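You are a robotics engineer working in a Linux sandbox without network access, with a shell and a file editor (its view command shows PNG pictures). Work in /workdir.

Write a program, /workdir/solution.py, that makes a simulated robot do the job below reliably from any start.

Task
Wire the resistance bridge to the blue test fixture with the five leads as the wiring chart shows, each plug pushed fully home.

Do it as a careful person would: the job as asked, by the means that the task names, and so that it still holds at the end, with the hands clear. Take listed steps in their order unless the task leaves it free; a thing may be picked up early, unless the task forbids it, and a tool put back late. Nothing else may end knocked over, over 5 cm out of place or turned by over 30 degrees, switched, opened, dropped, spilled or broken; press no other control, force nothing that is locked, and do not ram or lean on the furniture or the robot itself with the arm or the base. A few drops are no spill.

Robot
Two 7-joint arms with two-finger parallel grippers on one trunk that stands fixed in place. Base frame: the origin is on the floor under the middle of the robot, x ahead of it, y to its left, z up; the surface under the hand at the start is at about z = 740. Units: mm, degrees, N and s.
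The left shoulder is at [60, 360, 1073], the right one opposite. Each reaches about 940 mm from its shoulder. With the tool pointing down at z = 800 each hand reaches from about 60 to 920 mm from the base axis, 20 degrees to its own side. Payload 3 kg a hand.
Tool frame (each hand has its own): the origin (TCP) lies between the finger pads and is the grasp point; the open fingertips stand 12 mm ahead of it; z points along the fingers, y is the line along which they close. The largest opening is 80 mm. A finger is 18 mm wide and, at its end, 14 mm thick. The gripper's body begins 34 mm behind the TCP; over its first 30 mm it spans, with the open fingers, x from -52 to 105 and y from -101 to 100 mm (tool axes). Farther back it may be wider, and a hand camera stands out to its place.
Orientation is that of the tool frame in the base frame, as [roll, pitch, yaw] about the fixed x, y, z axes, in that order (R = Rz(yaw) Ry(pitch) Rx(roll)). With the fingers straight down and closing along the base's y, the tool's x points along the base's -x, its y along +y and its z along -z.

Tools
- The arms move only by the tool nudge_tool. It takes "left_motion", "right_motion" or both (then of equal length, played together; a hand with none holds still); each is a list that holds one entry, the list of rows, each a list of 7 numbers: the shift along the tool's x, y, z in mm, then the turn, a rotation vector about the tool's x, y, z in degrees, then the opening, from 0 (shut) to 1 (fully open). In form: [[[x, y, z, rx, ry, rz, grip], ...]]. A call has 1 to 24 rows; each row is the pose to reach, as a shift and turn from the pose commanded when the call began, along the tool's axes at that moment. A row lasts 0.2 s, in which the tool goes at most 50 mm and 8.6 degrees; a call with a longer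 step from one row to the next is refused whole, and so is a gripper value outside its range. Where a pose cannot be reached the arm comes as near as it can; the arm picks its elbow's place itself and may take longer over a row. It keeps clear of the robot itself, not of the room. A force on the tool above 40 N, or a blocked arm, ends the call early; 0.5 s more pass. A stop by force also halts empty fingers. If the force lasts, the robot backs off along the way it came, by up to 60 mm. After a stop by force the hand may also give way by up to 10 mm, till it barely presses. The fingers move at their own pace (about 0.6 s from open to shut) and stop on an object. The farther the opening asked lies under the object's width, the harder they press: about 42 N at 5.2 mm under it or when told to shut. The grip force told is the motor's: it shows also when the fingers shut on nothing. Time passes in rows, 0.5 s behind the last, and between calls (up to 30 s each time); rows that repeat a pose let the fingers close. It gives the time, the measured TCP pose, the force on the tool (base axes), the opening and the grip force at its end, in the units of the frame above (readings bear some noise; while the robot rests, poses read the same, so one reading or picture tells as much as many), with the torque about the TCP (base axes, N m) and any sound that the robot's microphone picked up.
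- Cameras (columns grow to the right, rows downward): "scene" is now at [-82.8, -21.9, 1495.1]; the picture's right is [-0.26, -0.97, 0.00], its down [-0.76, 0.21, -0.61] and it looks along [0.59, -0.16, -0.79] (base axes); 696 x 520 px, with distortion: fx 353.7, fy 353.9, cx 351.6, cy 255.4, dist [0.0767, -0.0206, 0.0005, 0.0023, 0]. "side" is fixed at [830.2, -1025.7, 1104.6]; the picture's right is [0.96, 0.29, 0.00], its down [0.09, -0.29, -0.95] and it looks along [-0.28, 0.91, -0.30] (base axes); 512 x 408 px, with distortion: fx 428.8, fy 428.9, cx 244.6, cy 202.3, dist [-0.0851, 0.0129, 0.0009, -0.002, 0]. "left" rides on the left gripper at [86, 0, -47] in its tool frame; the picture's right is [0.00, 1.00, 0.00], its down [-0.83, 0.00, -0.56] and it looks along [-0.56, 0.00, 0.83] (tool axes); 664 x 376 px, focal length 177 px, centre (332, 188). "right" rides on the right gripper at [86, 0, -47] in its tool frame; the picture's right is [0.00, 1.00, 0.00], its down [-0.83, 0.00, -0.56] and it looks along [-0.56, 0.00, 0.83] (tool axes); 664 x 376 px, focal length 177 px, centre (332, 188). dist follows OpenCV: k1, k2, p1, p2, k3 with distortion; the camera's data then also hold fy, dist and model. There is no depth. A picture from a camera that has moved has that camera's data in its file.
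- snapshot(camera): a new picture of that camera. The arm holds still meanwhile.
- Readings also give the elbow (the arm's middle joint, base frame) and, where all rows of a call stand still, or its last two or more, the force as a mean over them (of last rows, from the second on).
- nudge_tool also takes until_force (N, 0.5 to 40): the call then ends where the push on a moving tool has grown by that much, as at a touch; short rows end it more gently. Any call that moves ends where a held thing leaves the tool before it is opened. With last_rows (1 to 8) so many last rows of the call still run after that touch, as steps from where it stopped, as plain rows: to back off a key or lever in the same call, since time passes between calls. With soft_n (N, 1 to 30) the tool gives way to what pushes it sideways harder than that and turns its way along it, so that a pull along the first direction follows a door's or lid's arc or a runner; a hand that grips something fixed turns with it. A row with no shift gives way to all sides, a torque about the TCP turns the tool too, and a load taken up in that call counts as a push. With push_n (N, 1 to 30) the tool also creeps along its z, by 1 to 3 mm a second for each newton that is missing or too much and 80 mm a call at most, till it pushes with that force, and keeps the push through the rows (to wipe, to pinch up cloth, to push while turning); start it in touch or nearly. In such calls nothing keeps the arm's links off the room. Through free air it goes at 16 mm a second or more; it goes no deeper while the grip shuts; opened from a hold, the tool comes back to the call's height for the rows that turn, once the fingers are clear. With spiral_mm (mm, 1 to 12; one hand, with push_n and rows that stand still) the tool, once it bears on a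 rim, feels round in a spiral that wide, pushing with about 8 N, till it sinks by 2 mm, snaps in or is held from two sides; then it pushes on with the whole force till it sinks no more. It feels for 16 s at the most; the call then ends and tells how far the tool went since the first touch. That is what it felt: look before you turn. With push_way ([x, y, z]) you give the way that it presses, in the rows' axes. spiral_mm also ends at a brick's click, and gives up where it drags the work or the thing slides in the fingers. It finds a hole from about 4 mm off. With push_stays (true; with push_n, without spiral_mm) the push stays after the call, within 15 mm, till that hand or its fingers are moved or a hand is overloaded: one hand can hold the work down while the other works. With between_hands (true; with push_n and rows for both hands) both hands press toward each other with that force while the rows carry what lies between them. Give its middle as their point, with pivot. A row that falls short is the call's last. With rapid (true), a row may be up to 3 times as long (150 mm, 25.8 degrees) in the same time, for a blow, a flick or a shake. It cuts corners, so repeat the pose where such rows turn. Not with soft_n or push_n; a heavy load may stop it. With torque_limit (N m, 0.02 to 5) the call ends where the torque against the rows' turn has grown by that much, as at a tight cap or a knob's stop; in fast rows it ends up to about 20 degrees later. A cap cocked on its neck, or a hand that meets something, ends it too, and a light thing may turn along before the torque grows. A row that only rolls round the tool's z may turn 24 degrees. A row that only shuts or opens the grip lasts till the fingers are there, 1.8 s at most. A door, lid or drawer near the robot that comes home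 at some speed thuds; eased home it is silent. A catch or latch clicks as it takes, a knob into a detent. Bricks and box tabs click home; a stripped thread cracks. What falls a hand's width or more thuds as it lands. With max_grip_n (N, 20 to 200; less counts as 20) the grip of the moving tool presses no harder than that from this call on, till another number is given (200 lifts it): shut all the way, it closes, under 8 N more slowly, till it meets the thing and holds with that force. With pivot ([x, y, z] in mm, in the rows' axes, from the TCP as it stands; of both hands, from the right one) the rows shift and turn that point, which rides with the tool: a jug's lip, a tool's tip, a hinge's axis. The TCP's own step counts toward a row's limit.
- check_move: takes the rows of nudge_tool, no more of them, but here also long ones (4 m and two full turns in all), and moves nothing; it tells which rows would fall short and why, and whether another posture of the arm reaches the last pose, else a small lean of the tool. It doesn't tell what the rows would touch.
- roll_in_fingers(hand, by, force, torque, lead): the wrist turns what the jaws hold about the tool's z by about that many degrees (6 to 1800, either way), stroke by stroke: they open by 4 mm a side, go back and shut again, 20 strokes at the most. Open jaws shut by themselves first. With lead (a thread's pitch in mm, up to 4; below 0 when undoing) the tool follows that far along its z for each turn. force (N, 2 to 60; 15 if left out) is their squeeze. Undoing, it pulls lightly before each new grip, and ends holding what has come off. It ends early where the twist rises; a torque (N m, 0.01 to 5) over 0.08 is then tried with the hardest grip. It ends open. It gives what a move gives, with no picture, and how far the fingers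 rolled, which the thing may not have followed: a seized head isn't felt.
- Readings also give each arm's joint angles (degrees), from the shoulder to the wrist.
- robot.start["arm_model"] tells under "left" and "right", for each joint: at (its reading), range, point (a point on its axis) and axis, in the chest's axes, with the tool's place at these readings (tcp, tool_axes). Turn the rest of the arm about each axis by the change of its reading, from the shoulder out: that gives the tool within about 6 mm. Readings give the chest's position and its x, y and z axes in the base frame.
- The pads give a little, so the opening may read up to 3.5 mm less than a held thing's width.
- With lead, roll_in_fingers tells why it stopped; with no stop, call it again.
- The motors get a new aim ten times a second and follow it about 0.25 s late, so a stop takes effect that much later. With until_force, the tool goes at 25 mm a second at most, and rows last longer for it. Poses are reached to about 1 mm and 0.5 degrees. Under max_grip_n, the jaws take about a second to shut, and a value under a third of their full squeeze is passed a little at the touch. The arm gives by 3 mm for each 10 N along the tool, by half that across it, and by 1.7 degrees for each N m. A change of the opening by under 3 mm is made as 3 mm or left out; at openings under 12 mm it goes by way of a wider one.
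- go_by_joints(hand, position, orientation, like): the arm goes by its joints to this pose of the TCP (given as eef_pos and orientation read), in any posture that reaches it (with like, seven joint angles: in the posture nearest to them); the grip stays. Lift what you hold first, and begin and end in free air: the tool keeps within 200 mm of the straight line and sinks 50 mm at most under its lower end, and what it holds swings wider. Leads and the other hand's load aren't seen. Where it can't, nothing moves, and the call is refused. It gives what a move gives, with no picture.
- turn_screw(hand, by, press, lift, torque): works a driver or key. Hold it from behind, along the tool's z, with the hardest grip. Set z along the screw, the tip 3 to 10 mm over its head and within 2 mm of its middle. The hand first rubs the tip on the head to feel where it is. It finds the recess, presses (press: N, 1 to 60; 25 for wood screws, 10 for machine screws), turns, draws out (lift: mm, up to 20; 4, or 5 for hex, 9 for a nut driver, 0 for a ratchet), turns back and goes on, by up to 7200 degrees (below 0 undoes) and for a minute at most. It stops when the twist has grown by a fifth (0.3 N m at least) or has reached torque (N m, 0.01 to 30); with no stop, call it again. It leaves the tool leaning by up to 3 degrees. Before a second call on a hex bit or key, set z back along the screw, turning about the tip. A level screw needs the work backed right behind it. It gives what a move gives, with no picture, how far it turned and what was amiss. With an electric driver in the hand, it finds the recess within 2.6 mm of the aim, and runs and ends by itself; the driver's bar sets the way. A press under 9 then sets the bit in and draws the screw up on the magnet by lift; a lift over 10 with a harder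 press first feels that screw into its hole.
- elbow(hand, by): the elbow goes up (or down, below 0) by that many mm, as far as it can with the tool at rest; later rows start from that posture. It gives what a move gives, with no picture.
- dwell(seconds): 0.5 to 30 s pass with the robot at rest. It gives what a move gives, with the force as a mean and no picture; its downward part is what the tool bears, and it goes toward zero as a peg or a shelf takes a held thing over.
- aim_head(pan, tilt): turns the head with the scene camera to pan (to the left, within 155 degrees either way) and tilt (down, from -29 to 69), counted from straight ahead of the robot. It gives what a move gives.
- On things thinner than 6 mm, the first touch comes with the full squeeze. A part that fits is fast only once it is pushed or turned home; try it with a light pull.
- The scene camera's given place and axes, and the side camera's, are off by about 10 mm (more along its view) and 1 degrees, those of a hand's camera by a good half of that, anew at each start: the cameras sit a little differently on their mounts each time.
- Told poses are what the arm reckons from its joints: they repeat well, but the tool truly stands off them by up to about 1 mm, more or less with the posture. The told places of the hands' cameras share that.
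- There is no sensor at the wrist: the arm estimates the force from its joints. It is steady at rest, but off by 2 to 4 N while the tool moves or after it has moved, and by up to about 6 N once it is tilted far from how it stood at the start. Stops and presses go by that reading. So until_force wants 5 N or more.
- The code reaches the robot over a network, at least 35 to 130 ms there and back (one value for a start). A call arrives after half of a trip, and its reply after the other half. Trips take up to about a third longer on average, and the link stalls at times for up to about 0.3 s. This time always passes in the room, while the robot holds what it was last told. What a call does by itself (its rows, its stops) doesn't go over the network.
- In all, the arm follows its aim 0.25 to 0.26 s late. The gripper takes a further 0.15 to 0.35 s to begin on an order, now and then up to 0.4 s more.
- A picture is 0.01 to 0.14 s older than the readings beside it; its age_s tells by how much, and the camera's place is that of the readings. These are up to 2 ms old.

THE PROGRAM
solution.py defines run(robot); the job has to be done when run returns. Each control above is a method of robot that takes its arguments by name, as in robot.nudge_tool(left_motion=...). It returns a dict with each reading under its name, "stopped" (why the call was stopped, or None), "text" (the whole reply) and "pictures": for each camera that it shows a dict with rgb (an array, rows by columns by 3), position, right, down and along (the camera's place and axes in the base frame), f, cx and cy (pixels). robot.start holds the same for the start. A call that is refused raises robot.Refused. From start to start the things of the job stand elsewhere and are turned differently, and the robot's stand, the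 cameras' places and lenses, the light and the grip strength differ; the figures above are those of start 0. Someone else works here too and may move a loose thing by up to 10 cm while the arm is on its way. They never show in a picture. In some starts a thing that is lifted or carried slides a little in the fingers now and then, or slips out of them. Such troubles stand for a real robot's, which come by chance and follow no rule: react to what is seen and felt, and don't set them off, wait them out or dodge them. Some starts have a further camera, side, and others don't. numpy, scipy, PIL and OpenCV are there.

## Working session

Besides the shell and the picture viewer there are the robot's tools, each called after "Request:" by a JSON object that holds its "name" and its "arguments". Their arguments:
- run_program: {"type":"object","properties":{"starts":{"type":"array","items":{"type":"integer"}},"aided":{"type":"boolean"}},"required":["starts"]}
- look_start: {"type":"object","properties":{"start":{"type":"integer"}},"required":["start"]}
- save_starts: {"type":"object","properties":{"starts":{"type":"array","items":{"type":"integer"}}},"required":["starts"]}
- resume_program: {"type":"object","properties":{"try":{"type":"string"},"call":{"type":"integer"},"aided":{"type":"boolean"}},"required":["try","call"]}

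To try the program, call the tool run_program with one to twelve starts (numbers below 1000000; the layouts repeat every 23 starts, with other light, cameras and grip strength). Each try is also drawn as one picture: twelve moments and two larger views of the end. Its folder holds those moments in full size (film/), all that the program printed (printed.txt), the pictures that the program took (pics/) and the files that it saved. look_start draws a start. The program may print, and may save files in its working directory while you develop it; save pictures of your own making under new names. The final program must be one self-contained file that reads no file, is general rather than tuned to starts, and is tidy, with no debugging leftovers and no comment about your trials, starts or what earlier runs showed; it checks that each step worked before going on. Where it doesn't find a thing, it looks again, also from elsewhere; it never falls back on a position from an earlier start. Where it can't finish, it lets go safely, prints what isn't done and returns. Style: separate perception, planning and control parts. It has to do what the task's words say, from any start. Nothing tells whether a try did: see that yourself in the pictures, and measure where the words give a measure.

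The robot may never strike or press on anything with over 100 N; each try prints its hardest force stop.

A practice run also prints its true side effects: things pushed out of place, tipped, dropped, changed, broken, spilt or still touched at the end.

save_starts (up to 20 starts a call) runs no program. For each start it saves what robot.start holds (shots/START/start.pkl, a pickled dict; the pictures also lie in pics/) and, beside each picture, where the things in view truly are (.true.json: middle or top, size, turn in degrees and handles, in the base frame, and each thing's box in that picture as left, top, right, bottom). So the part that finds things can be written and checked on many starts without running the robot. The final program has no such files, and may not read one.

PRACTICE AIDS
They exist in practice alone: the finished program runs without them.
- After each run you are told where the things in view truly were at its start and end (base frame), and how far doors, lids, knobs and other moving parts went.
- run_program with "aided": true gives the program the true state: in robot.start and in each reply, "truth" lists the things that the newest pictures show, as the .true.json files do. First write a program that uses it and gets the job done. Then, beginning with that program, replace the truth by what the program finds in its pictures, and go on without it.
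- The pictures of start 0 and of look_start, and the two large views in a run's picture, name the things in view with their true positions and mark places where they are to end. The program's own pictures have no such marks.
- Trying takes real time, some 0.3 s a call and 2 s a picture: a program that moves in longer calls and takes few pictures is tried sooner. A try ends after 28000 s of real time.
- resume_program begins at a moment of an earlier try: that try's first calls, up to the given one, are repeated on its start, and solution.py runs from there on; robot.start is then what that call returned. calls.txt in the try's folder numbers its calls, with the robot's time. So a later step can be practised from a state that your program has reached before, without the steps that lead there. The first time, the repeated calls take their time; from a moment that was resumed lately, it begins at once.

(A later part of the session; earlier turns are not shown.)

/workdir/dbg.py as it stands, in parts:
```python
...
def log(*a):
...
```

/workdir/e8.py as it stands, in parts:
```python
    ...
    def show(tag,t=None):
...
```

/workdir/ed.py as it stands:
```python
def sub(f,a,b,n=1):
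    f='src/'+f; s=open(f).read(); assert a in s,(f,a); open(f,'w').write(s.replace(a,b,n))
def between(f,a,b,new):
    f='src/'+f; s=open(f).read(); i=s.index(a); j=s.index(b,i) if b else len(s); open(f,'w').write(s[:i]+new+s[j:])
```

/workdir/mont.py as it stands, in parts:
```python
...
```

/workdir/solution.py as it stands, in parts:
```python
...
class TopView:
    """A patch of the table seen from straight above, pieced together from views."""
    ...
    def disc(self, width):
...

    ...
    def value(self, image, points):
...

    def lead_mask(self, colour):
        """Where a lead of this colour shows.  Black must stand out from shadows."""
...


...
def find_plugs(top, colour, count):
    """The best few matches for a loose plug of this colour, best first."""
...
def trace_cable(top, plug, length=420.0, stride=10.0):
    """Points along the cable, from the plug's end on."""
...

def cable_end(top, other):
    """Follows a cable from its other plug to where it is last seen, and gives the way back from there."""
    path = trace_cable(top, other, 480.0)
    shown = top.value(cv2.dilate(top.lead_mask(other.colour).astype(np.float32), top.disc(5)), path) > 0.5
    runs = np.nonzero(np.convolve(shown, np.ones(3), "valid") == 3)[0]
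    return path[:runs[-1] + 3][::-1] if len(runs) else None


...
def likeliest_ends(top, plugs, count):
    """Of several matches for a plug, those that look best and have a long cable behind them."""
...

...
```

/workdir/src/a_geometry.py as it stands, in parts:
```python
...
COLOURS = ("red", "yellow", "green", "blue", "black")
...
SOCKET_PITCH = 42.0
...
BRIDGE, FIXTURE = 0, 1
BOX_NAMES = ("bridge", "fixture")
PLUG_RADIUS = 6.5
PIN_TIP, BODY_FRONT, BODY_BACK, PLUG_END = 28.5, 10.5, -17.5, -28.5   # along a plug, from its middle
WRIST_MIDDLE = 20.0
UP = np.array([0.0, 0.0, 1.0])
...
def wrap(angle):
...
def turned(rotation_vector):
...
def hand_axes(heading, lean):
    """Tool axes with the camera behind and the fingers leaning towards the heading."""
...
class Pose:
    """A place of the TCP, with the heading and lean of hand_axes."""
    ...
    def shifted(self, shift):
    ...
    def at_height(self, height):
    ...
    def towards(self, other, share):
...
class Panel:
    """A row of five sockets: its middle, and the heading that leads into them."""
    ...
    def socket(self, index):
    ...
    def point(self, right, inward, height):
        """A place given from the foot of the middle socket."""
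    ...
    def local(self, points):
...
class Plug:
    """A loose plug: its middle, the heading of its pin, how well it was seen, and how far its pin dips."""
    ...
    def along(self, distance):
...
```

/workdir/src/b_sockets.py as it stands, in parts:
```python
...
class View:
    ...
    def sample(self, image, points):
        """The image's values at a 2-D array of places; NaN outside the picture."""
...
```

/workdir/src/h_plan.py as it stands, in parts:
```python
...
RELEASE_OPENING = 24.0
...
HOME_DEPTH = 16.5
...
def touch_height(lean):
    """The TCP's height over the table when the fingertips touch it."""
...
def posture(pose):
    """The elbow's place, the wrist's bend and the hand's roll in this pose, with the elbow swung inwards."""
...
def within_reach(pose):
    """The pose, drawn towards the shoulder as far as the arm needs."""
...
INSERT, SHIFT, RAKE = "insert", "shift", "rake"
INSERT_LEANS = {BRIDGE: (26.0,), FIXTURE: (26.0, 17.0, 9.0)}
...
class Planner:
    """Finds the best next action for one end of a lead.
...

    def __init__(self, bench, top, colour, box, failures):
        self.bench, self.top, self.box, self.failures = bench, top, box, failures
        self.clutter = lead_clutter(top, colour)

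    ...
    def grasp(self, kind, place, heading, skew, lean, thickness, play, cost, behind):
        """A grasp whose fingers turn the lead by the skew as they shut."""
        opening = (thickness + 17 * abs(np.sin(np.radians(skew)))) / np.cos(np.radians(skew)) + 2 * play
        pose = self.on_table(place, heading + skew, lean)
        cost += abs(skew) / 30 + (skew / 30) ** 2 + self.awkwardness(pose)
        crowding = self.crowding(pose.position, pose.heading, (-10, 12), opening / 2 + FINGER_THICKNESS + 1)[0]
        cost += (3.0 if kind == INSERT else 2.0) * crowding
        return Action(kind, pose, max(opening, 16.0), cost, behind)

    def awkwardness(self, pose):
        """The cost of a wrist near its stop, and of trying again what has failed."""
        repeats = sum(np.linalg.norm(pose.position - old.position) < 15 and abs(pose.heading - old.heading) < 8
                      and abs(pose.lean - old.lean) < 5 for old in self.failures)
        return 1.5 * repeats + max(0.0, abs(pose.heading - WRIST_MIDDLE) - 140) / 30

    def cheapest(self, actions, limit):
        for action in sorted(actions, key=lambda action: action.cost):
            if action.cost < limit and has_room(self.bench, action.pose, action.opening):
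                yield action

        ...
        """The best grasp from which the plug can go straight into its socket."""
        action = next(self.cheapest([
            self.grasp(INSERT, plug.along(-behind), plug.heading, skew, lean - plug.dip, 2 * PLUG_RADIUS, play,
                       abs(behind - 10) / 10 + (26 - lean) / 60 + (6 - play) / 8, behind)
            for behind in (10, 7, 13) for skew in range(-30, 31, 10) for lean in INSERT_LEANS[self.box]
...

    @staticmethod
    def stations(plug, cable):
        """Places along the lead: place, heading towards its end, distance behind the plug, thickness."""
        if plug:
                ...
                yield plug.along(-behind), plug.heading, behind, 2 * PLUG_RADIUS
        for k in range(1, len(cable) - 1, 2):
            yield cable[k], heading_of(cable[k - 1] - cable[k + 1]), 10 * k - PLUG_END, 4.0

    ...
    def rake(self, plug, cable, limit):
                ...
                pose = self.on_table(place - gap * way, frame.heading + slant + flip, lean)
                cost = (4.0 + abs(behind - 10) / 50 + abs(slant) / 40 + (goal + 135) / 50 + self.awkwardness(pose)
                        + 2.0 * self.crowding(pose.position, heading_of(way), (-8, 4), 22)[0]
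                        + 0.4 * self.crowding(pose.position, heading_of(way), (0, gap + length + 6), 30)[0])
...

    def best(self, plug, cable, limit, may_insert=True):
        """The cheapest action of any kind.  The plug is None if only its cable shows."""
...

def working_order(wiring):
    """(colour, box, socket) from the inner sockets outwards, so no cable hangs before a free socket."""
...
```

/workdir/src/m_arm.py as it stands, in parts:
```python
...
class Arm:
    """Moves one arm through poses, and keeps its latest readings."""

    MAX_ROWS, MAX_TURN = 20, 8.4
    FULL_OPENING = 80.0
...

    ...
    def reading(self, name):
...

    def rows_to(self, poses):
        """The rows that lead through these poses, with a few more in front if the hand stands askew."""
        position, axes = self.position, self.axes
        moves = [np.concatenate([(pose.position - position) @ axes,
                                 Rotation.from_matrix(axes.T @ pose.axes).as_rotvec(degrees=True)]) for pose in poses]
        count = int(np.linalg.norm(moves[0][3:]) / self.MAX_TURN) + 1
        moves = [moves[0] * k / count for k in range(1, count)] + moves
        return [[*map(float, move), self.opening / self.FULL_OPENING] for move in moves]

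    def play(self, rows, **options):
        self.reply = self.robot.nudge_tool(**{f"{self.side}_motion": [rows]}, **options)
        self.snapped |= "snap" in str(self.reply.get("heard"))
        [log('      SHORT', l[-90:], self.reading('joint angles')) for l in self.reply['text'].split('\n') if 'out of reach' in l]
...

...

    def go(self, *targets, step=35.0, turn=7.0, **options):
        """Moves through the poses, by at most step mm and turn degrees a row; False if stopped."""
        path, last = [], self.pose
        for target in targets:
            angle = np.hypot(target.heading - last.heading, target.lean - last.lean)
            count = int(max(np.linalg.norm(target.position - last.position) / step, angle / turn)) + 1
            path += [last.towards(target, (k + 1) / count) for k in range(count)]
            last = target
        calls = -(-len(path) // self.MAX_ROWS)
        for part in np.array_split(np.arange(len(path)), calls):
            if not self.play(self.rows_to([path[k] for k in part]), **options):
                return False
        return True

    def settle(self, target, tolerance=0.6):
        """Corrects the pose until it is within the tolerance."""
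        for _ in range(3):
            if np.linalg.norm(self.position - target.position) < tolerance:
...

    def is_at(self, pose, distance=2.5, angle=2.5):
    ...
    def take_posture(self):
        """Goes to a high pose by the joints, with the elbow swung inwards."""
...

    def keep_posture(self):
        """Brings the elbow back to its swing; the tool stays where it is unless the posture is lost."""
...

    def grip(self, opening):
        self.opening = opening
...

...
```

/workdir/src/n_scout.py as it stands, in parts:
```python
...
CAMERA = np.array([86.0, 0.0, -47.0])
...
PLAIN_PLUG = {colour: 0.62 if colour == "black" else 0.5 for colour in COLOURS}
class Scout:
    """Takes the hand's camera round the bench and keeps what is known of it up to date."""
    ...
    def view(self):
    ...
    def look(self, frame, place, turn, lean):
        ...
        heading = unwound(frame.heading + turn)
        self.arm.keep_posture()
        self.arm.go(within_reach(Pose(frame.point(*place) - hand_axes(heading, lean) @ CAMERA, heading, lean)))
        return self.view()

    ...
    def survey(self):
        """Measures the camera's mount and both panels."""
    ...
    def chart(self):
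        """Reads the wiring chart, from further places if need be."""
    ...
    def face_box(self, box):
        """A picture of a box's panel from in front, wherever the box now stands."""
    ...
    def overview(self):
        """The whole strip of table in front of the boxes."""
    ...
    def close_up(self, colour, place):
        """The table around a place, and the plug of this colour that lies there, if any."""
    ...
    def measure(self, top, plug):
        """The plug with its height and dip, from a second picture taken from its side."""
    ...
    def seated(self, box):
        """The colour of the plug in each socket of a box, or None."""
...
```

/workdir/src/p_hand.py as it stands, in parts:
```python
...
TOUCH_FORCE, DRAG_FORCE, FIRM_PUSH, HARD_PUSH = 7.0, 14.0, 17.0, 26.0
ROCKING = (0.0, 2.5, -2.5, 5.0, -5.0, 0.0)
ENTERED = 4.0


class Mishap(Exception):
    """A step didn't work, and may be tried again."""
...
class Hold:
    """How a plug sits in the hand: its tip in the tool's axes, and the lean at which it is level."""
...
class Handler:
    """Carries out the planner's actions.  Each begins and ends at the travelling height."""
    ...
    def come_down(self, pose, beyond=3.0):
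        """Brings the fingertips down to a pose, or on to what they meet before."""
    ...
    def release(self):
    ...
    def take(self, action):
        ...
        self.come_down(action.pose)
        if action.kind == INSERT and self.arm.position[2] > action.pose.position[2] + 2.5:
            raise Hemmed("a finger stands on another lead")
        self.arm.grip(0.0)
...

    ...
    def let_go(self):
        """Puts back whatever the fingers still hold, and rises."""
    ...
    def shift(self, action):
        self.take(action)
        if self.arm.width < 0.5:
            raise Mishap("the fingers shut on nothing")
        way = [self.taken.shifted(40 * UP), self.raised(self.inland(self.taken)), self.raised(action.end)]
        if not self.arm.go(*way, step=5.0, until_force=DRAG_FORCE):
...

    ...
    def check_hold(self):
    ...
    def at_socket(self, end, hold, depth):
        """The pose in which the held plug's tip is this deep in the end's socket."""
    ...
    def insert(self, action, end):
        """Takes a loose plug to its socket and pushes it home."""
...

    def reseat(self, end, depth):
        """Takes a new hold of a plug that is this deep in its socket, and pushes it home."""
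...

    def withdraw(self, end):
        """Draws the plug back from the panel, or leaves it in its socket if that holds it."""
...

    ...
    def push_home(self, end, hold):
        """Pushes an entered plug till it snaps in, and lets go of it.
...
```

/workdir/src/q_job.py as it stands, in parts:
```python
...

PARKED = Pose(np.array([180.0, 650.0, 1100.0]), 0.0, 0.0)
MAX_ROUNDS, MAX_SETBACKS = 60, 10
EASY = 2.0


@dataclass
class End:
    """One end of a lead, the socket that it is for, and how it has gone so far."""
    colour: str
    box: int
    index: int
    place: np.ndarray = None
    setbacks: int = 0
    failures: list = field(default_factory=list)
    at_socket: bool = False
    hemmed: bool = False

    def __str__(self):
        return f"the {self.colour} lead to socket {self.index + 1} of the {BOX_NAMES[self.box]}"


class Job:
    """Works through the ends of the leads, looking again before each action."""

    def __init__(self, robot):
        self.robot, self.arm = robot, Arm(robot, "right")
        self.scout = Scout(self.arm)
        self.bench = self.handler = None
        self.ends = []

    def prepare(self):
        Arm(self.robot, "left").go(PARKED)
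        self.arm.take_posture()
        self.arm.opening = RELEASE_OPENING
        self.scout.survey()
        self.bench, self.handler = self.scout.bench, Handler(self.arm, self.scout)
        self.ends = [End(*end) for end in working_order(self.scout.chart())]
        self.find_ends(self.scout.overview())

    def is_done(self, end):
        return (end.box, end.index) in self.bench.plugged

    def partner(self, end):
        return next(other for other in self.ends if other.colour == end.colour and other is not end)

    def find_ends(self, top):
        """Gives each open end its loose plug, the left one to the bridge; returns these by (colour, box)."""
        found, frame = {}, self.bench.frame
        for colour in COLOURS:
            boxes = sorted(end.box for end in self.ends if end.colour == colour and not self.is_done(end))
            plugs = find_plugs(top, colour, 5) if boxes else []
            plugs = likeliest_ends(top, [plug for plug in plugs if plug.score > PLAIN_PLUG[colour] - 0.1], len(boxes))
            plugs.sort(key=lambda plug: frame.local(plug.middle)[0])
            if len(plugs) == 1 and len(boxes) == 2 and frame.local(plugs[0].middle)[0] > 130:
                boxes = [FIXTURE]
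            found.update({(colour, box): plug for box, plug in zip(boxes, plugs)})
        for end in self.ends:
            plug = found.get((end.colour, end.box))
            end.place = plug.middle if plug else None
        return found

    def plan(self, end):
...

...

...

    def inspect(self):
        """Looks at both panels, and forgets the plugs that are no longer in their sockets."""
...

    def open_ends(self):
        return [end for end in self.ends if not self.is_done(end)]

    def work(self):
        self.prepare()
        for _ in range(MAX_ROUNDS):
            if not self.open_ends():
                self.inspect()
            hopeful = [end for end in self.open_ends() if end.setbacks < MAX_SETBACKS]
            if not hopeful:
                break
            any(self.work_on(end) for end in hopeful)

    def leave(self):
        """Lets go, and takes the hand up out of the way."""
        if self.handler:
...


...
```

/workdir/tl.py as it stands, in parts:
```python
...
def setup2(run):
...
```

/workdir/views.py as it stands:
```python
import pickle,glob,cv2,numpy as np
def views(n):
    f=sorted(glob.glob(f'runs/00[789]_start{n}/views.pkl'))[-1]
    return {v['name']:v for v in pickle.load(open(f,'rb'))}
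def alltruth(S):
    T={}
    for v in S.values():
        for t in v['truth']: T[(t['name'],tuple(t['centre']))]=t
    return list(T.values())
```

View /workdir/v/a.png

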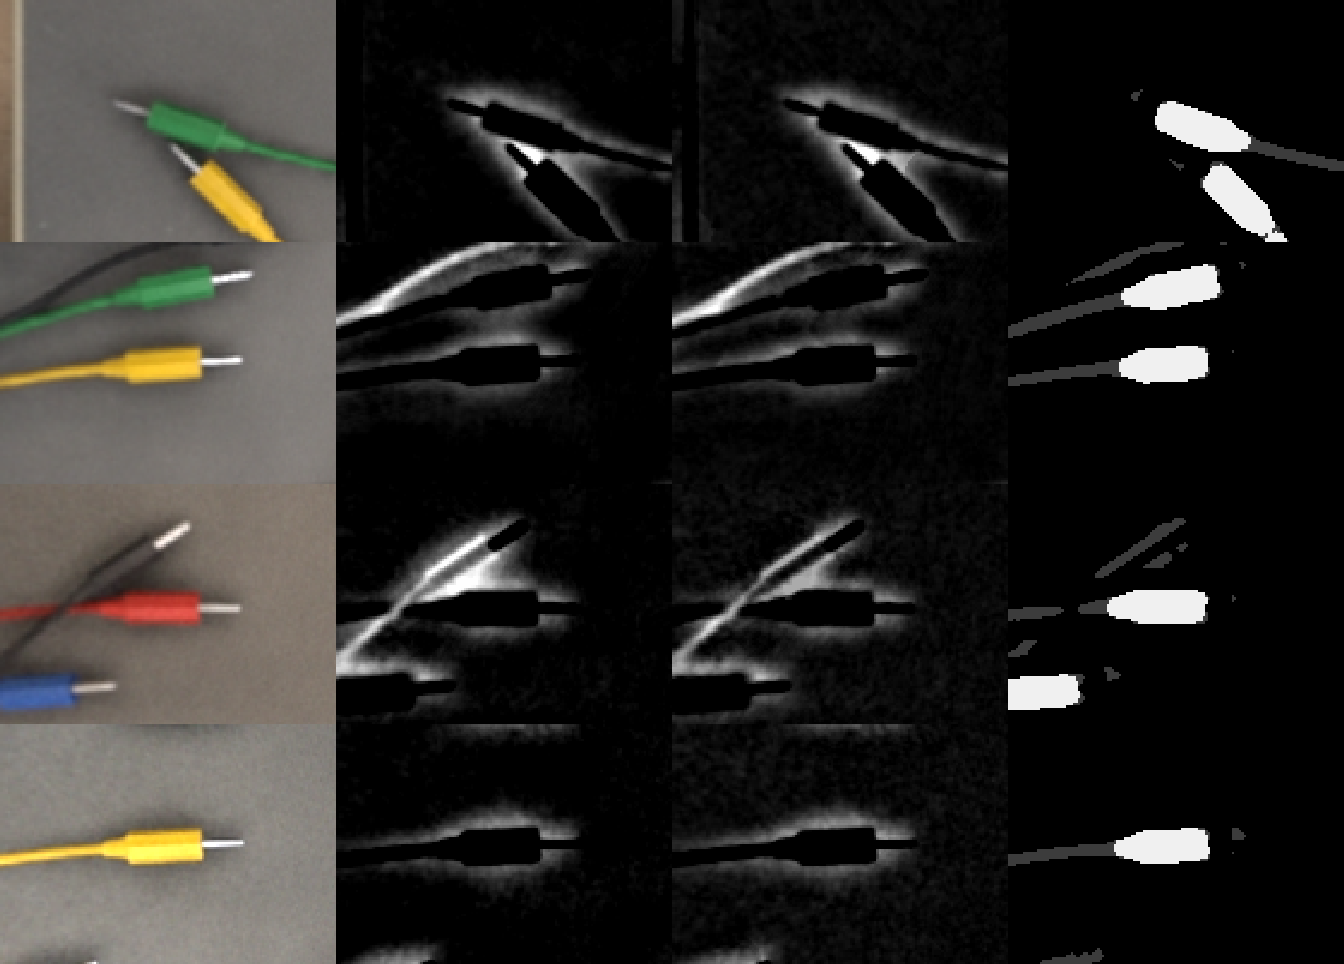

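```bash
cd /workdir && cat > /tmp/p1.py <<'E'
from ed import *
between('c_leads.py','def lead_clutter','def bright_colour','''def lead_heights(top):
    """For each colour where its lead lies: 1 for a cable and 4 for a plug."""
    def graded(mask):
        return (mask + 3 * cv2.morphologyEx(mask, cv2.MORPH_OPEN, top.disc(9))).astype(np.float32)

    heights = {name: graded(top.lead_mask(name).astype(np.uint8)) for name in COLOURS[:4]}
    shadow = cv2.GaussianBlur(np.sqrt(sum(heights.values())), (0, 0), 4.5 / top.step)
    dark = cv2.morphologyEx(top.shares["black"] - 1.3 * shadow, cv2.MORPH_TOPHAT, top.disc(31))
    dark = cv2.morphologyEx(((dark > 0.85) & (top.shares["black"] > 1.0)).astype(np.uint8), cv2.MORPH_CLOSE, top.disc(8))
    thin = top.lead_mask("black") & (shadow < 0.05)
    heights["black"] = graded(cv2.morphologyEx(dark | thin, cv2.MORPH_OPEN, top.disc(2.5)))
    return heights


def lead_clutter(top, colour):
    """What other leads put in the way of the fingers, pins included."""
    heights = lead_heights(top)
    own = cv2.dilate((heights.pop(colour, 0 * heights['red']) > 1).astype(np.uint8), top.disc(3))
    clutter = np.max(list(heights.values()), axis=0)
    pins = cv2.morphologyEx(top.shares["pin"], cv2.MORPH_TOPHAT, top.disc(8))
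    _, labels = cv2.connectedComponents(((pins > 0.6) & (top.shares["pin"] > 0.3)).astype(np.uint8))
    others = np.setdiff1d(labels[cv2.dilate(clutter, top.disc(6)) > 1], [0])
    return np.maximum(clutter, 2 * np.isin(labels, others), dtype=np.float32)


''')
E
python /tmp/p1.py 2>&1 || PYTHONPATH=. python /tmp/p1.py; cat lib.py | head -20
cat > t32.py <<'E'
from tl import *
rows=[]; cache={}
for a in sys.argv[1:]:
    run,i=a.split(':')
    if run not in cache: cache[run]=setup2('runs/018_start'+run)
    R,V,b,k=cache[run]; v=V[int(i)]
    r,n,_=b.frame.local(v.position); r-=25
    top=TopView([v],b,(r-125,n-125),(r+125,n+125),1.0)
    rgb=np.nan_to_num(v.sample(v.rgb,top.places))[...,::-1]
    g=lambda x:np.repeat(np.clip(x,0,255)[...,None],3,-1)
    c=g(lead_clutter(top,'none')*50); h=lead_heights(top)['black']; c[h>0]=c[h>0]*[0,.5,1]+[0,30,55]
    rows.append(np.hstack([cv2.resize(np.clip(x,0,255).astype(np.uint8)[::-1][60:-60,40:-40],None,fx=1.5,fy=1.5,interpolation=cv2.INTER_NEAREST) for x in (rgb*1.4,c)]))
while len(rows)%3: rows.append(0*rows[0])
h=min(r.shape[0] for r in rows); w=min(r.shape[1] for r in rows); rows=[r[:h,:w] for r in rows]
cv2.imwrite('v/a.png',np.vstack([np.hstack(rows[i:i+3]) for i in range(0,len(rows),3)]))
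E
python t32.py 95:79 95:32 114:31 109:20 92:33 92:40 92:47 92:76 95:110 95:124 95:100 114:96 97:15 97:30 105:48
```

```text
import glob
def log(*a): pass
for _f in sorted(glob.glob('/workdir/src/[a-y]_*.py')): exec(compile(open(_f).read(),_f,'exec'))
```

View /workdir/v/a.png

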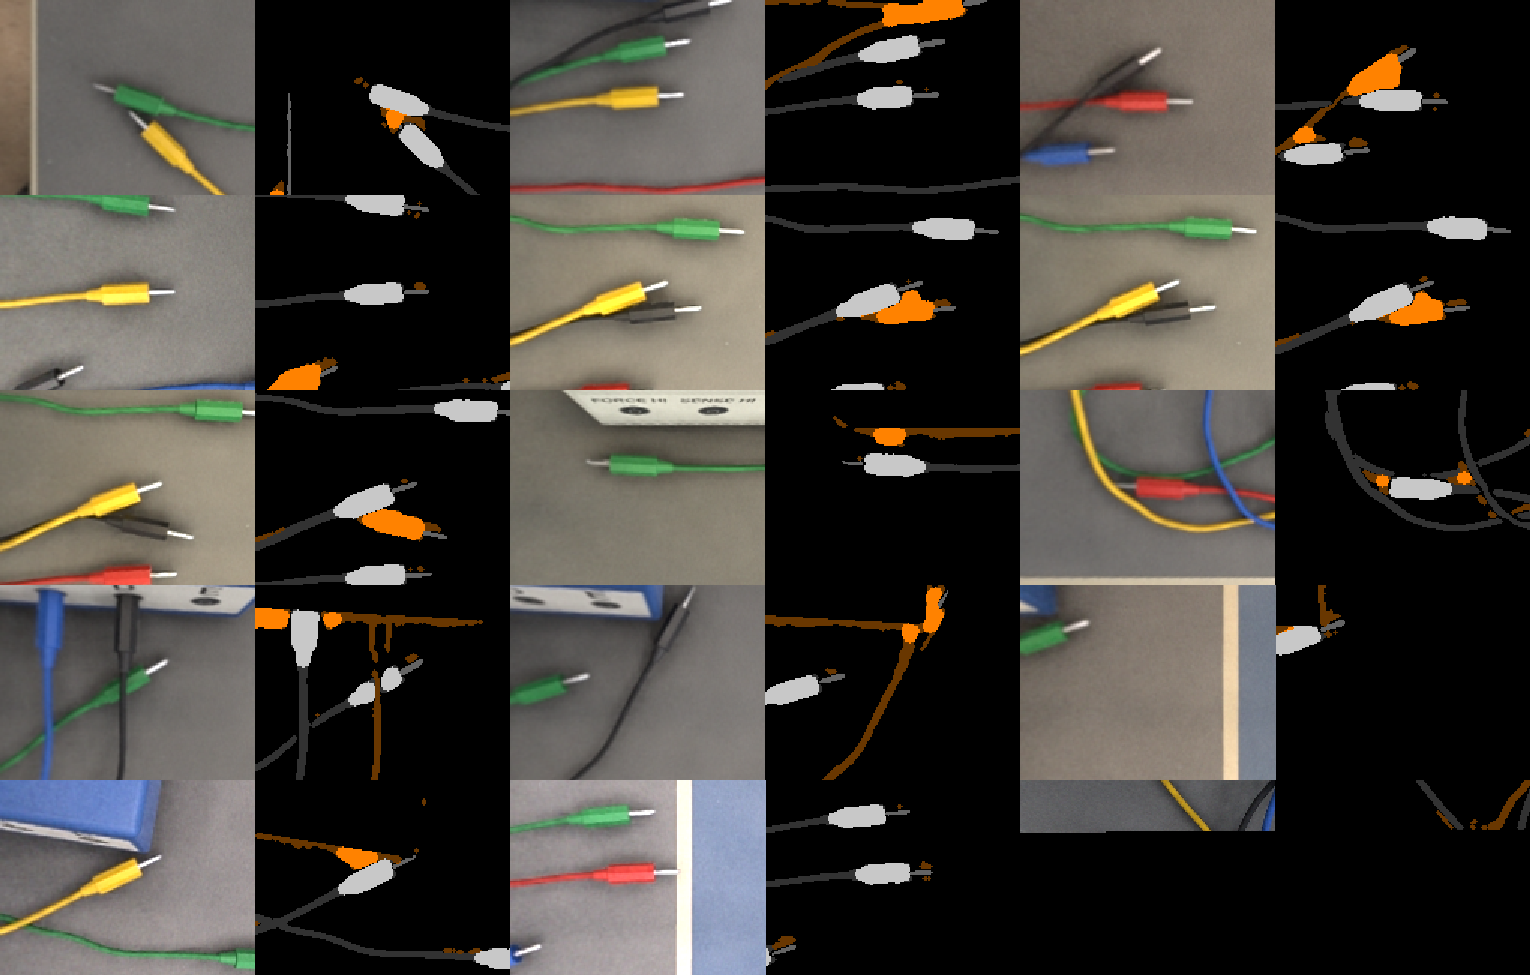

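```bash
cd /workdir && cat > /tmp/p1.py <<'E'
from ed import *
between('c_leads.py','def lead_heights','def bright_colour','''def lead_bulk(top):
    """Where each lead lies: 1 for its cable and 4 for a plug.  Also gives where pins show."""
    def graded(mask):
        count, labels, stats, _ = cv2.connectedComponentsWithStats(cv2.morphologyEx(mask, cv2.MORPH_OPEN, top.disc(9)))
        plugs = (labels > 0) & (stats[labels, cv2.CC_STAT_AREA] * top.step ** 2 > 150)
        return (mask + 3 * plugs).astype(np.float32)

    bulk = {name: graded(top.lead_mask(name).astype(np.uint8)) for name in COLOURS[:4]}
    pins = (cv2.morphologyEx(top.shares["pin"], cv2.MORPH_TOPHAT, top.disc(8)) > 0.5) & (top.shares["pin"] > 0.2)
    casters = np.sqrt(sum(bulk.values())) + 2.0 * pins + 6.0 * ~top.seen
    shadow = cv2.GaussianBlur(casters.astype(np.float32), (0, 0), 4.5 / top.step)
    dark = cv2.morphologyEx(top.shares["black"] - 1.3 * shadow, cv2.MORPH_TOPHAT, top.disc(31))
    dark = ((dark > 0.85) & (top.shares["black"] > 1.0) & (shadow < 1.0)).astype(np.uint8)
    dark = cv2.morphologyEx(dark, cv2.MORPH_CLOSE, top.disc(8)) | (top.lead_mask("black") & (shadow < 0.05))
    bulk["black"] = graded(cv2.morphologyEx(dark, cv2.MORPH_OPEN, top.disc(2.5)))
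    return bulk, pins


def lead_clutter(top, colour):
    """What the leads of other colours put in the way of the fingers."""
    bulk, pins = lead_bulk(top)
    clutter = np.max([bulk[name] for name in COLOURS if name != colour], axis=0)
    _, labels = cv2.connectedComponents(pins.astype(np.uint8))
    touching = np.isin(labels, labels[cv2.dilate(clutter, top.disc(9)) > 1])
    return np.maximum(clutter, 2 * (pins & touching & (cv2.dilate(clutter, top.disc(46)) > 1)), dtype=np.float32)


''')
E
PYTHONPATH=. python /tmp/p1.py; sed -i "s/lead_heights(top)\['black'\]/lead_bulk(top)[0]['black']/" t32.py
python t32.py 95:79 95:32 114:31 109:20 92:33 92:35 92:47 92:76 95:110 95:124 95:100 97:15
```

```text
(no output)
```

View /workdir/v/a.png

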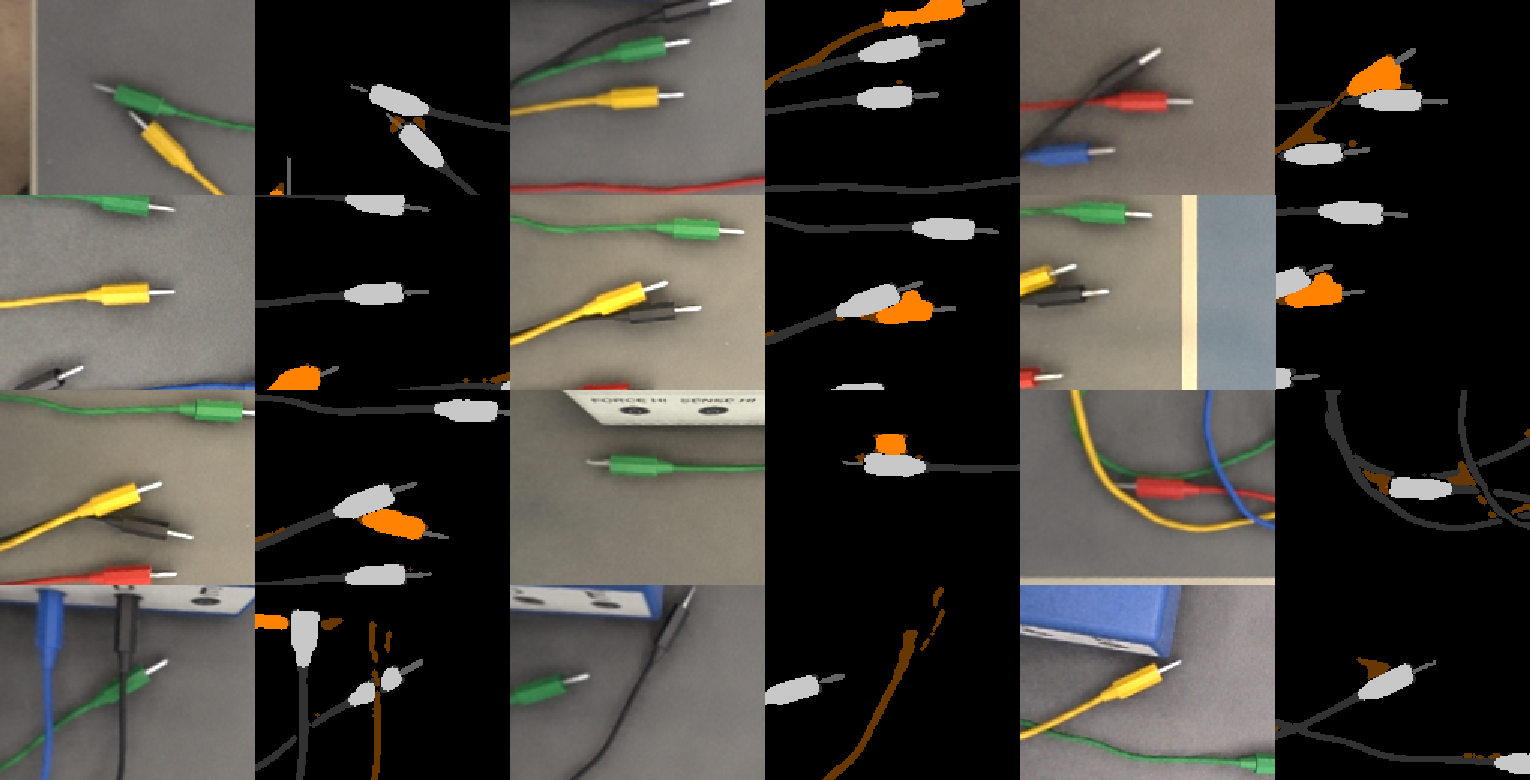

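```bash
cd /workdir && cp -r src src_018 && cat > /tmp/p1.py <<'E'
from ed import *
sub('c_leads.py','''(top.shares["black"] > 1.0) & (shadow < 1.0)).astype(np.uint8)''','''(top.shares["black"] > 1.0) & (shadow < 1.0)).astype(np.uint8)
    dark &= cv2.erode(top.seen.astype(np.uint8), top.disc(56))''')
sub('c_leads.py','count, labels, stats, _ = cv2.connectedComponentsWithStats(cv2.morph','_, labels, stats, _ = cv2.connectedComponentsWithStats(cv2.morph')
# cable points that show
between('c_leads.py','\ndef cable_end','def lead_bulk','''def shows_at(top, colour, places):
    return top.value(cv2.dilate(top.lead_mask(colour).astype(np.float32), top.disc(5)), places) > 0.5


def cable_end(top, other):
    """Follows a cable from its other plug to where it is last seen, and gives the way back from there."""
    path = trace_cable(top, other, 480.0)
    runs = np.nonzero(np.convolve(shows_at(top, other.colour, path), np.ones(3), "valid") == 3)[0]
    return path[:runs[-1] + 3][::-1] if len(runs) else None


''')
sub('a_geometry.py','WRIST_MIDDLE = 20.0','FOOT = (96.0, 16.0)     # the front feet of a box, to either side and inwards from its middle socket\nWRIST_MIDDLE = 20.0')
# planner
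sub('h_plan.py','''    def __init__(self, bench, top, colour, box, failures):
        self.bench, self.top, self.box, self.failures = bench, top, box, failures
''','''    def __init__(self, bench, top, colour, box, tried):
        self.bench, self.top, self.colour, self.box, self.tried = bench, top, colour, box, tried
''')
between('h_plan.py','    def awkwardness','    def cheapest','''    def awkwardness(self, kind, pose):
        """The cost of a wrist near its stop, and of trying again what hasn't helped."""
        cost = max(0.0, abs(pose.heading - WRIST_MIDDLE) - 140) / 30
        for old in self.tried:
            turn = abs(wrap(2 * (pose.heading - old.pose.heading))) / 2
            if np.linalg.norm((pose.position - old.pose.position)[:2]) < 12 and turn < 35:
                cost += 1.5 if old.kind == kind and turn < 8 else 0.7
        return cost

''')
sub('h_plan.py','(skew / 30) ** 2 + self.awkwardness(pose)','(skew / 30) ** 2 + self.awkwardness(kind, pose)')
sub('h_plan.py','''    @staticmethod
    def stations(plug, cable):''','''    def stations(self, plug, cable):''')
sub('h_plan.py','''        for k in range(1, len(cable) - 1, 2):
            yield cable[k], heading_of''','''        shown = shows_at(self.top, self.colour, cable)
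        for k in range(1, len(cable) - 1, 2):
            if shown[k - 1:k + 2].all():
                yield cable[k], heading_of''')
sub('h_plan.py','''(4.0 + abs(behind - 10) / 50 + abs(slant) / 40 + (goal + 135) / 50 + self.awkwardness(pose)
''','''(4.0 + abs(behind - 10) / 50 + 0.7 * (thickness < 5) + abs(slant) / 40 + (goal + 135) / 50
                        + self.awkwardness(RAKE, pose)
''')
sub('h_plan.py','def working_order','''def hooked_behind(bench, plug):
    """The box and side (-1 or 1) of the foot behind which a plug's cable passes under a box, or None."""
    for box, side in ((BRIDGE, -1), (FIXTURE, 1)):
        middle, back = bench.panels[box].local([plug.middle, plug.along(-1.0)])
        distance, closing = side * middle[0] - FOOT[0], side * (middle - back)[0]
        if 20 < distance < 120 and closing > 0.5 and middle[1] + (back - middle)[1] * distance / closing > FOOT[1]:
            return box, side
    return None


def would_box_in(bench, box, index, place):
    """Whether a plug in this socket would keep the hand from a loose plug at that place."""
    right, inward, _ = bench.panels[box].local(place)
    return abs(right - (index - 2) * SOCKET_PITCH) < 100 and inward > -85


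def working_order''')
# arm
between('m_arm.py','    def go(','    def settle','''    def go(self, *targets, step=35.0, turn=7.0, **options):
        """Moves through the poses, by at most step mm and turn degrees a row; False if stopped or short."""
        path, last = [], self.pose
        for target in targets:
            angle = np.hypot(target.heading - last.heading, target.lean - last.lean)
            count = int(max(np.linalg.norm(target.position - last.position) / step, angle / turn)) + 1
            poses = [last.towards(target, (k + 1) / count) for k in range(count)]
            path += [within_reach(pose) if angle > 30 else pose for pose in poses[:-1]] + [target]
            last = target
        for part in np.array_split(np.arange(len(path)), -(-len(path) // self.MAX_POSES)):
            if not self.play(self.rows_to([path[k] for k in part])[:self.MAX_ROWS], **options):
                return False
            if not self.is_at(path[part[-1]], distance=15.0, angle=8.0):
                return False
        return True

''')
between('m_arm.py','    def rows_to','    def play','''    def rows_to(self, poses):
        """The rows that lead through these poses, with more between them where a step would be too long."""
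        position, axes, moves = self.position, self.axes, [np.zeros(6)]
        for pose in poses:
            move = np.concatenate([(pose.position - position) @ axes,
                                   Rotation.from_matrix(axes.T @ pose.axes).as_rotvec(degrees=True)])
            turn = np.degrees(Rotation.from_matrix(turned(moves[-1][3:]).T @ turned(move[3:])).magnitude())
            count = int(max(np.linalg.norm(move[:3] - moves[-1][:3]) / self.MAX_STEP, turn / self.MAX_TURN)) + 1
            moves += list(np.linspace(moves[-1], move, count + 1)[1:])
        return [[*map(float, move), self.opening / self.FULL_OPENING] for move in moves[1:]]

''')
sub('m_arm.py','MAX_ROWS, MAX_TURN = 20, 8.4','MAX_POSES, MAX_ROWS, MAX_STEP, MAX_TURN = 18, 24, 48.0, 8.2')
between('m_arm.py','    def keep_posture','    def grip','''    def keep_posture(self, lost=False):
        """Brings the elbow back to its swing; the tool stays where it is unless the posture is lost."""
        elbow = posture(self.pose)[0]
        if abs(elbow[2] - self.reading("elbow")[2]) > 20:
            self.reply = self.robot.elbow(hand=self.side, by=float(elbow[2] - self.reading("elbow")[2]))
        joints = self.reading("joint angles")
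        if lost or np.linalg.norm(elbow - self.reading("elbow")) > 150 or joints[0] < -150 or joints[5] < 0:
            log('      POSTURE LOST', lost, self.reading('joint angles'), self.reading('elbow') - elbow)
            self.go(within_reach(self.pose.at_height(max(self.position[2], 1000.0))))
            self.take_posture()

''')
sub('n_scout.py','''        self.arm.keep_posture()
        self.arm.go(within_reach(Pose(frame.point(*place) - hand_axes(heading, lean) @ CAMERA, heading, lean)))
        return self.view()''','''        pose = within_reach(Pose(frame.point(*place) - hand_axes(heading, lean) @ CAMERA, heading, lean))
        for lost in (False, True):
            self.arm.keep_posture(lost)
            if self.arm.go(pose):
                break
        return self.view()''')
# handler
between('p_hand.py','    def reseat','    def withdraw','''    def take_seated(self, end, depth):
        """Takes hold of a plug that is this deep in its socket."""
        lean, panel = INSERT_LEANS[BRIDGE][0], self.bench.panels[end.box]
        hold = Hold(np.array([PIN_TIP + 10.0, 0.0, PLUG_RADIUS - touch_height(lean)]) @ hand_axes(0.0, lean), lean)
        self.arm.opening = RELEASE_OPENING
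        self.come_down(self.at_socket(end, hold, depth), beyond=0.0)
        self.arm.settle(self.at_socket(end, hold, depth), tolerance=0.4)
        self.rest_force, self.arm.snapped = self.arm.force, False
        self.arm.grip(0.0)
        self.check_hold()
        return hold

    def reseat(self, end, depth):
        """Pushes home a plug that is this deep in its socket."""
        hold = self.take_seated(end, depth)
        self.taken = Pose(self.bench.panels[end.box].point((end.index - 2) * SOCKET_PITCH, -130, touch_height(hold.lean)),
                          self.arm.pose.heading, hold.lean)
        self.push_home(end, hold)

    def step_box_back(self, end):
        """Lifts a box's front by a seated plug and sets it down further back, so that its feet step over a cable."""
        arm, panel = self.arm, self.bench.panels[end.box]
        self.take_seated(end, HOME_DEPTH + 1.5)
        start = arm.position
        for shift in (BOX_LIFT * UP, BOX_STEP * panel.inward):
            ok = arm.go(arm.pose.shifted(shift), step=2.0, until_force=HARD_PUSH)
            log('    step', panel.local(arm.position) - panel.local(start), (arm.force - self.rest_force) @ hand_axes(panel.heading, 0) * [-1, -1, -1], arm.width, arm.reply['stopped'])
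            if not ok:
                break
        arm.go(arm.pose.shifted(-BOX_LIFT * UP - 2.0 * panel.inward), step=2.0)
        log('    step', panel.local(arm.position) - panel.local(start), (arm.force - self.rest_force) @ hand_axes(panel.heading, 0) * [-1, -1, -1], arm.width, arm.reply['stopped'])
        self.bench.panels[end.box] = Panel(panel.middle + (arm.position - start) * [1, 1, 0], panel.heading)
        self.release()

''')
sub('p_hand.py','ENTERED = 4.0','ENTERED = 4.0\nBOX_LIFT, BOX_STEP = 13.0, 33.0')
sub('p_hand.py','''        if action.kind == INSERT and self.arm.position[2] > action.pose.position[2] + 2.5:
''','''        if self.arm.position[2] > action.pose.position[2] + (2.5 if action.kind == INSERT else 8.0):
''')
sub('p_hand.py','''        if self.arm.width < 0.5:
            raise Mishap("the fingers shut on nothing")
''','''        if self.arm.width < 0.5:
            raise Mishap("the fingers shut on nothing")
''')
# job
between('q_job.py','PARKED =','class Job','''PARKED = Pose(np.array([180.0, 650.0, 1100.0]), 0.0, 0.0)
MAX_ROUNDS, MAX_SETBACKS, PATIENCE = 80, 12, 3
MAX_RESCUES, MAX_BOX_SHIFT = 4, 15.0
EASY = 2.0


@dataclass(eq=False)
class End:
    """One end of a lead, the socket that it is for, and how it has gone so far."""
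    colour: str
    box: int
    index: int
    plug: Plug = None
    setbacks: float = 0.0
    rescues: int = 0
    tried: list = field(default_factory=list)
    at_socket: bool = False
    hemmed: bool = False

    def __str__(self):
        return f"the {self.colour} lead to socket {self.index + 1} of the {BOX_NAMES[self.box]}"


''')
between('q_job.py','class Job','    def inspect','''class Job:
    """Works through the ends of the leads, looking again before each action."""

    def __init__(self, robot):
        self.robot, self.arm = robot, Arm(robot, "right")
        self.scout = Scout(self.arm)
        self.bench = self.handler = self.top = None
        self.ends, self.stepped = [], set()

    def prepare(self):
        Arm(self.robot, "left").go(PARKED)
        self.arm.take_posture()
        self.arm.opening = RELEASE_OPENING
        self.scout.survey()
        self.bench, self.handler = self.scout.bench, Handler(self.arm, self.scout)
        self.ends = [End(*end) for end in working_order(self.scout.chart())]

    def is_done(self, end):
        return (end.box, end.index) in self.bench.plugged

    def open_ends(self):
        return [end for end in self.ends if not self.is_done(end)]

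    def partner(self, end):
        return next(other for other in self.ends if other.colour == end.colour and other is not end)

    def find_ends(self):
        """Looks over the table and gives each open end its loose plug, the left one to the bridge."""
        self.top, frame = self.scout.overview(), self.bench.frame
        for end in self.ends:
            end.plug = None
        for colour in COLOURS:
            ends = sorted((end for end in self.open_ends() if end.colour == colour and not end.at_socket),
                          key=lambda end: end.box)
            plugs = find_plugs(self.top, colour, 5) if ends else []
            plugs = [plug for plug in plugs if plug.score > PLAIN_PLUG[colour] - 0.1]
            plugs = sorted(likeliest_ends(self.top, plugs, len(ends)), key=lambda plug: frame.local(plug.middle)[0])
            if len(plugs) == 1 and len(ends) == 2 and frame.local(plugs[0].middle)[0] > 130:
                ends = ends[1:]
            for end, plug in zip(ends, plugs):
                end.plug = plug

    def cable_of(self, end, plug):
        """The way along an end's cable, from its plug, or else from where it is last seen."""
        if plug:
            return trace_cable(self.top, plug)
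        other = self.partner(end)
        if self.is_done(other):
            panel = self.bench.panels[other.box]
            place = panel.point((other.index - 2) * SOCKET_PITCH, -25, PLUG_RADIUS)
            return cable_end(self.top, Plug(end.colour, place, panel.heading))
        return other.plug and cable_end(self.top, other.plug)

    def plan(self, end, may_insert):
        """Takes a close look at the end's plug, and finds the next action for it."""
        near, plug = self.scout.close_up(end.colour, end.plug.middle) if end.plug else (None, None)
        cable, limit = self.cable_of(end, plug), 9.0 + 2 * end.setbacks
        log('   plug', plug and (self.bench.frame.local(plug.middle)[:2], int(plug.heading), '%.2f' % plug.score))
        if cable is None:
            return None
        planner = Planner(self.bench, near.over(self.top) if near else self.top, end.colour, end.box, end.tried)
        action = planner.best(plug, cable, limit, may_insert)
        if action and action.kind == INSERT:
            action = planner.best(self.scout.measure(near, plug), cable, limit, may_insert)
        return action

    def advance(self, end, may_insert=True):
        """One action for this end."""
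        if end.at_socket:
            end.at_socket = self.scout.seated(end.box)[end.index] == end.colour
            if end.at_socket:
                log('   reseat')
                self.handler.reseat(end, HOME_DEPTH - 4)
                self.bench.plugged[end.box, end.index] = end.colour
            return
        action, end.hemmed = self.plan(end, may_insert and not end.hemmed), False
        if action is None:
            raise Mishap("there is no way to take it just now")
        log('  ', action.kind, '%.1f beh %d hd %d lean %d op %d' % (action.cost, action.behind, action.pose.heading, action.pose.lean, action.opening), self.bench.frame.local(action.pose.position)[:2], action.end and (self.bench.frame.local(action.end.position)[:2], int(action.end.heading)))
        end.tried.append(action)
        if action.kind == INSERT:
            self.handler.insert(action, end)
            self.bench.plugged[end.box, end.index] = end.colour
        else:
            (self.handler.shift if action.kind == SHIFT else self.handler.rake)(action)
            end.setbacks += 0.5

    def unhook(self, handle):
        """Steps a box back over a cable, with a seated plug for a handle."""
        self.scout.face_box(handle.box)
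        self.handler.step_box_back(handle)
        self.stepped.add(handle.box)
        self.scout.face_box(handle.box)

    def next_step(self, hopeful):
        """The end to work on next, and what to call for it.

        A lead that is hooked under a box waits till a seated plug can serve to lift the box.  An end
        that gives trouble lets the others go first, and a plug about to be boxed in is first moved.
        """
        hooks = {end.colour: hooked_behind(self.bench, end.plug) for end in hopeful
                 if end.plug and hooked_behind(self.bench, end.plug)}
        hooks = {colour: hook for colour, hook in hooks.items() if hook[0] not in self.stepped}
        for (box, side), handle in itertools.product(hooks.values(), self.ends):
            if (handle.box == box and self.is_done(handle) and side * (handle.index - 2) >= 0
                    and handle.setbacks < MAX_SETBACKS):
                log('unhook', hooks)
                return handle, self.unhook
        end = min(hopeful, key=lambda end: (end.colour in hooks, end.setbacks // PATIENCE))
        for other in hopeful:
            if (other is not end and other.plug and other.colour not in hooks and other.rescues < MAX_RESCUES
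                    and would_box_in(self.bench, end.box, end.index, other.plug.middle)):
                log('rescue before', end)
                return other, self.rescue
        return end, self.advance

    def rescue(self, end):
        end.rescues += 1
        self.advance(end, may_insert=False)

    def attempt(self, end, step):
        log(end, 't=%.0f' % self.arm.reply['time_s'])
        try:
            step(end)
        except (Mishap, self.robot.Refused) as mishap:
            print(f"{end}: {mishap}")
            log('   MISHAP', mishap)
            self.handler.let_go()
            end.hemmed = isinstance(mishap, Hemmed)
            end.setbacks += 1

''')
between('q_job.py','    def open_ends(self):\n        return [end for end in self.ends if not self.is_done(end)]\n\n    def work','    def leave','''    def work(self):
        self.prepare()
        for _ in range(MAX_ROUNDS):
            if not self.open_ends():
                self.inspect()
            hopeful = [end for end in self.open_ends() if end.setbacks < MAX_SETBACKS]
            if not hopeful:
                break
            self.find_ends()
            self.attempt(*self.next_step(hopeful))

''')
E
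PYTHONPATH=. python /tmp/p1.py && grep -n "def inspect" -A22 src/q_job.py | head -40
```

```text
160:    def inspect(self):
161-        """Looks at both panels, and forgets the plugs that are no longer in their sockets."""
162-        for box in (FIXTURE, BRIDGE):
163-            colours = self.scout.seated(box)
164-            log('inspect', box, colours)
165-            for index, colour in enumerate(colours):
166-                if colour is None:
167-                    self.bench.plugged.pop((box, index), None)
168-
169-    def work(self):
170-        self.prepare()
171-        for _ in range(MAX_ROUNDS):
172-            if not self.open_ends():
173-                self.inspect()
174-            hopeful = [end for end in self.open_ends() if end.setbacks < MAX_SETBACKS]
175-            if not hopeful:
176-                break
177-            self.find_ends()
178-            self.attempt(*self.next_step(hopeful))
179-
180-    def leave(self):
181-        """Lets go, and takes the hand up out of the way."""
182-        if self.handler:
```

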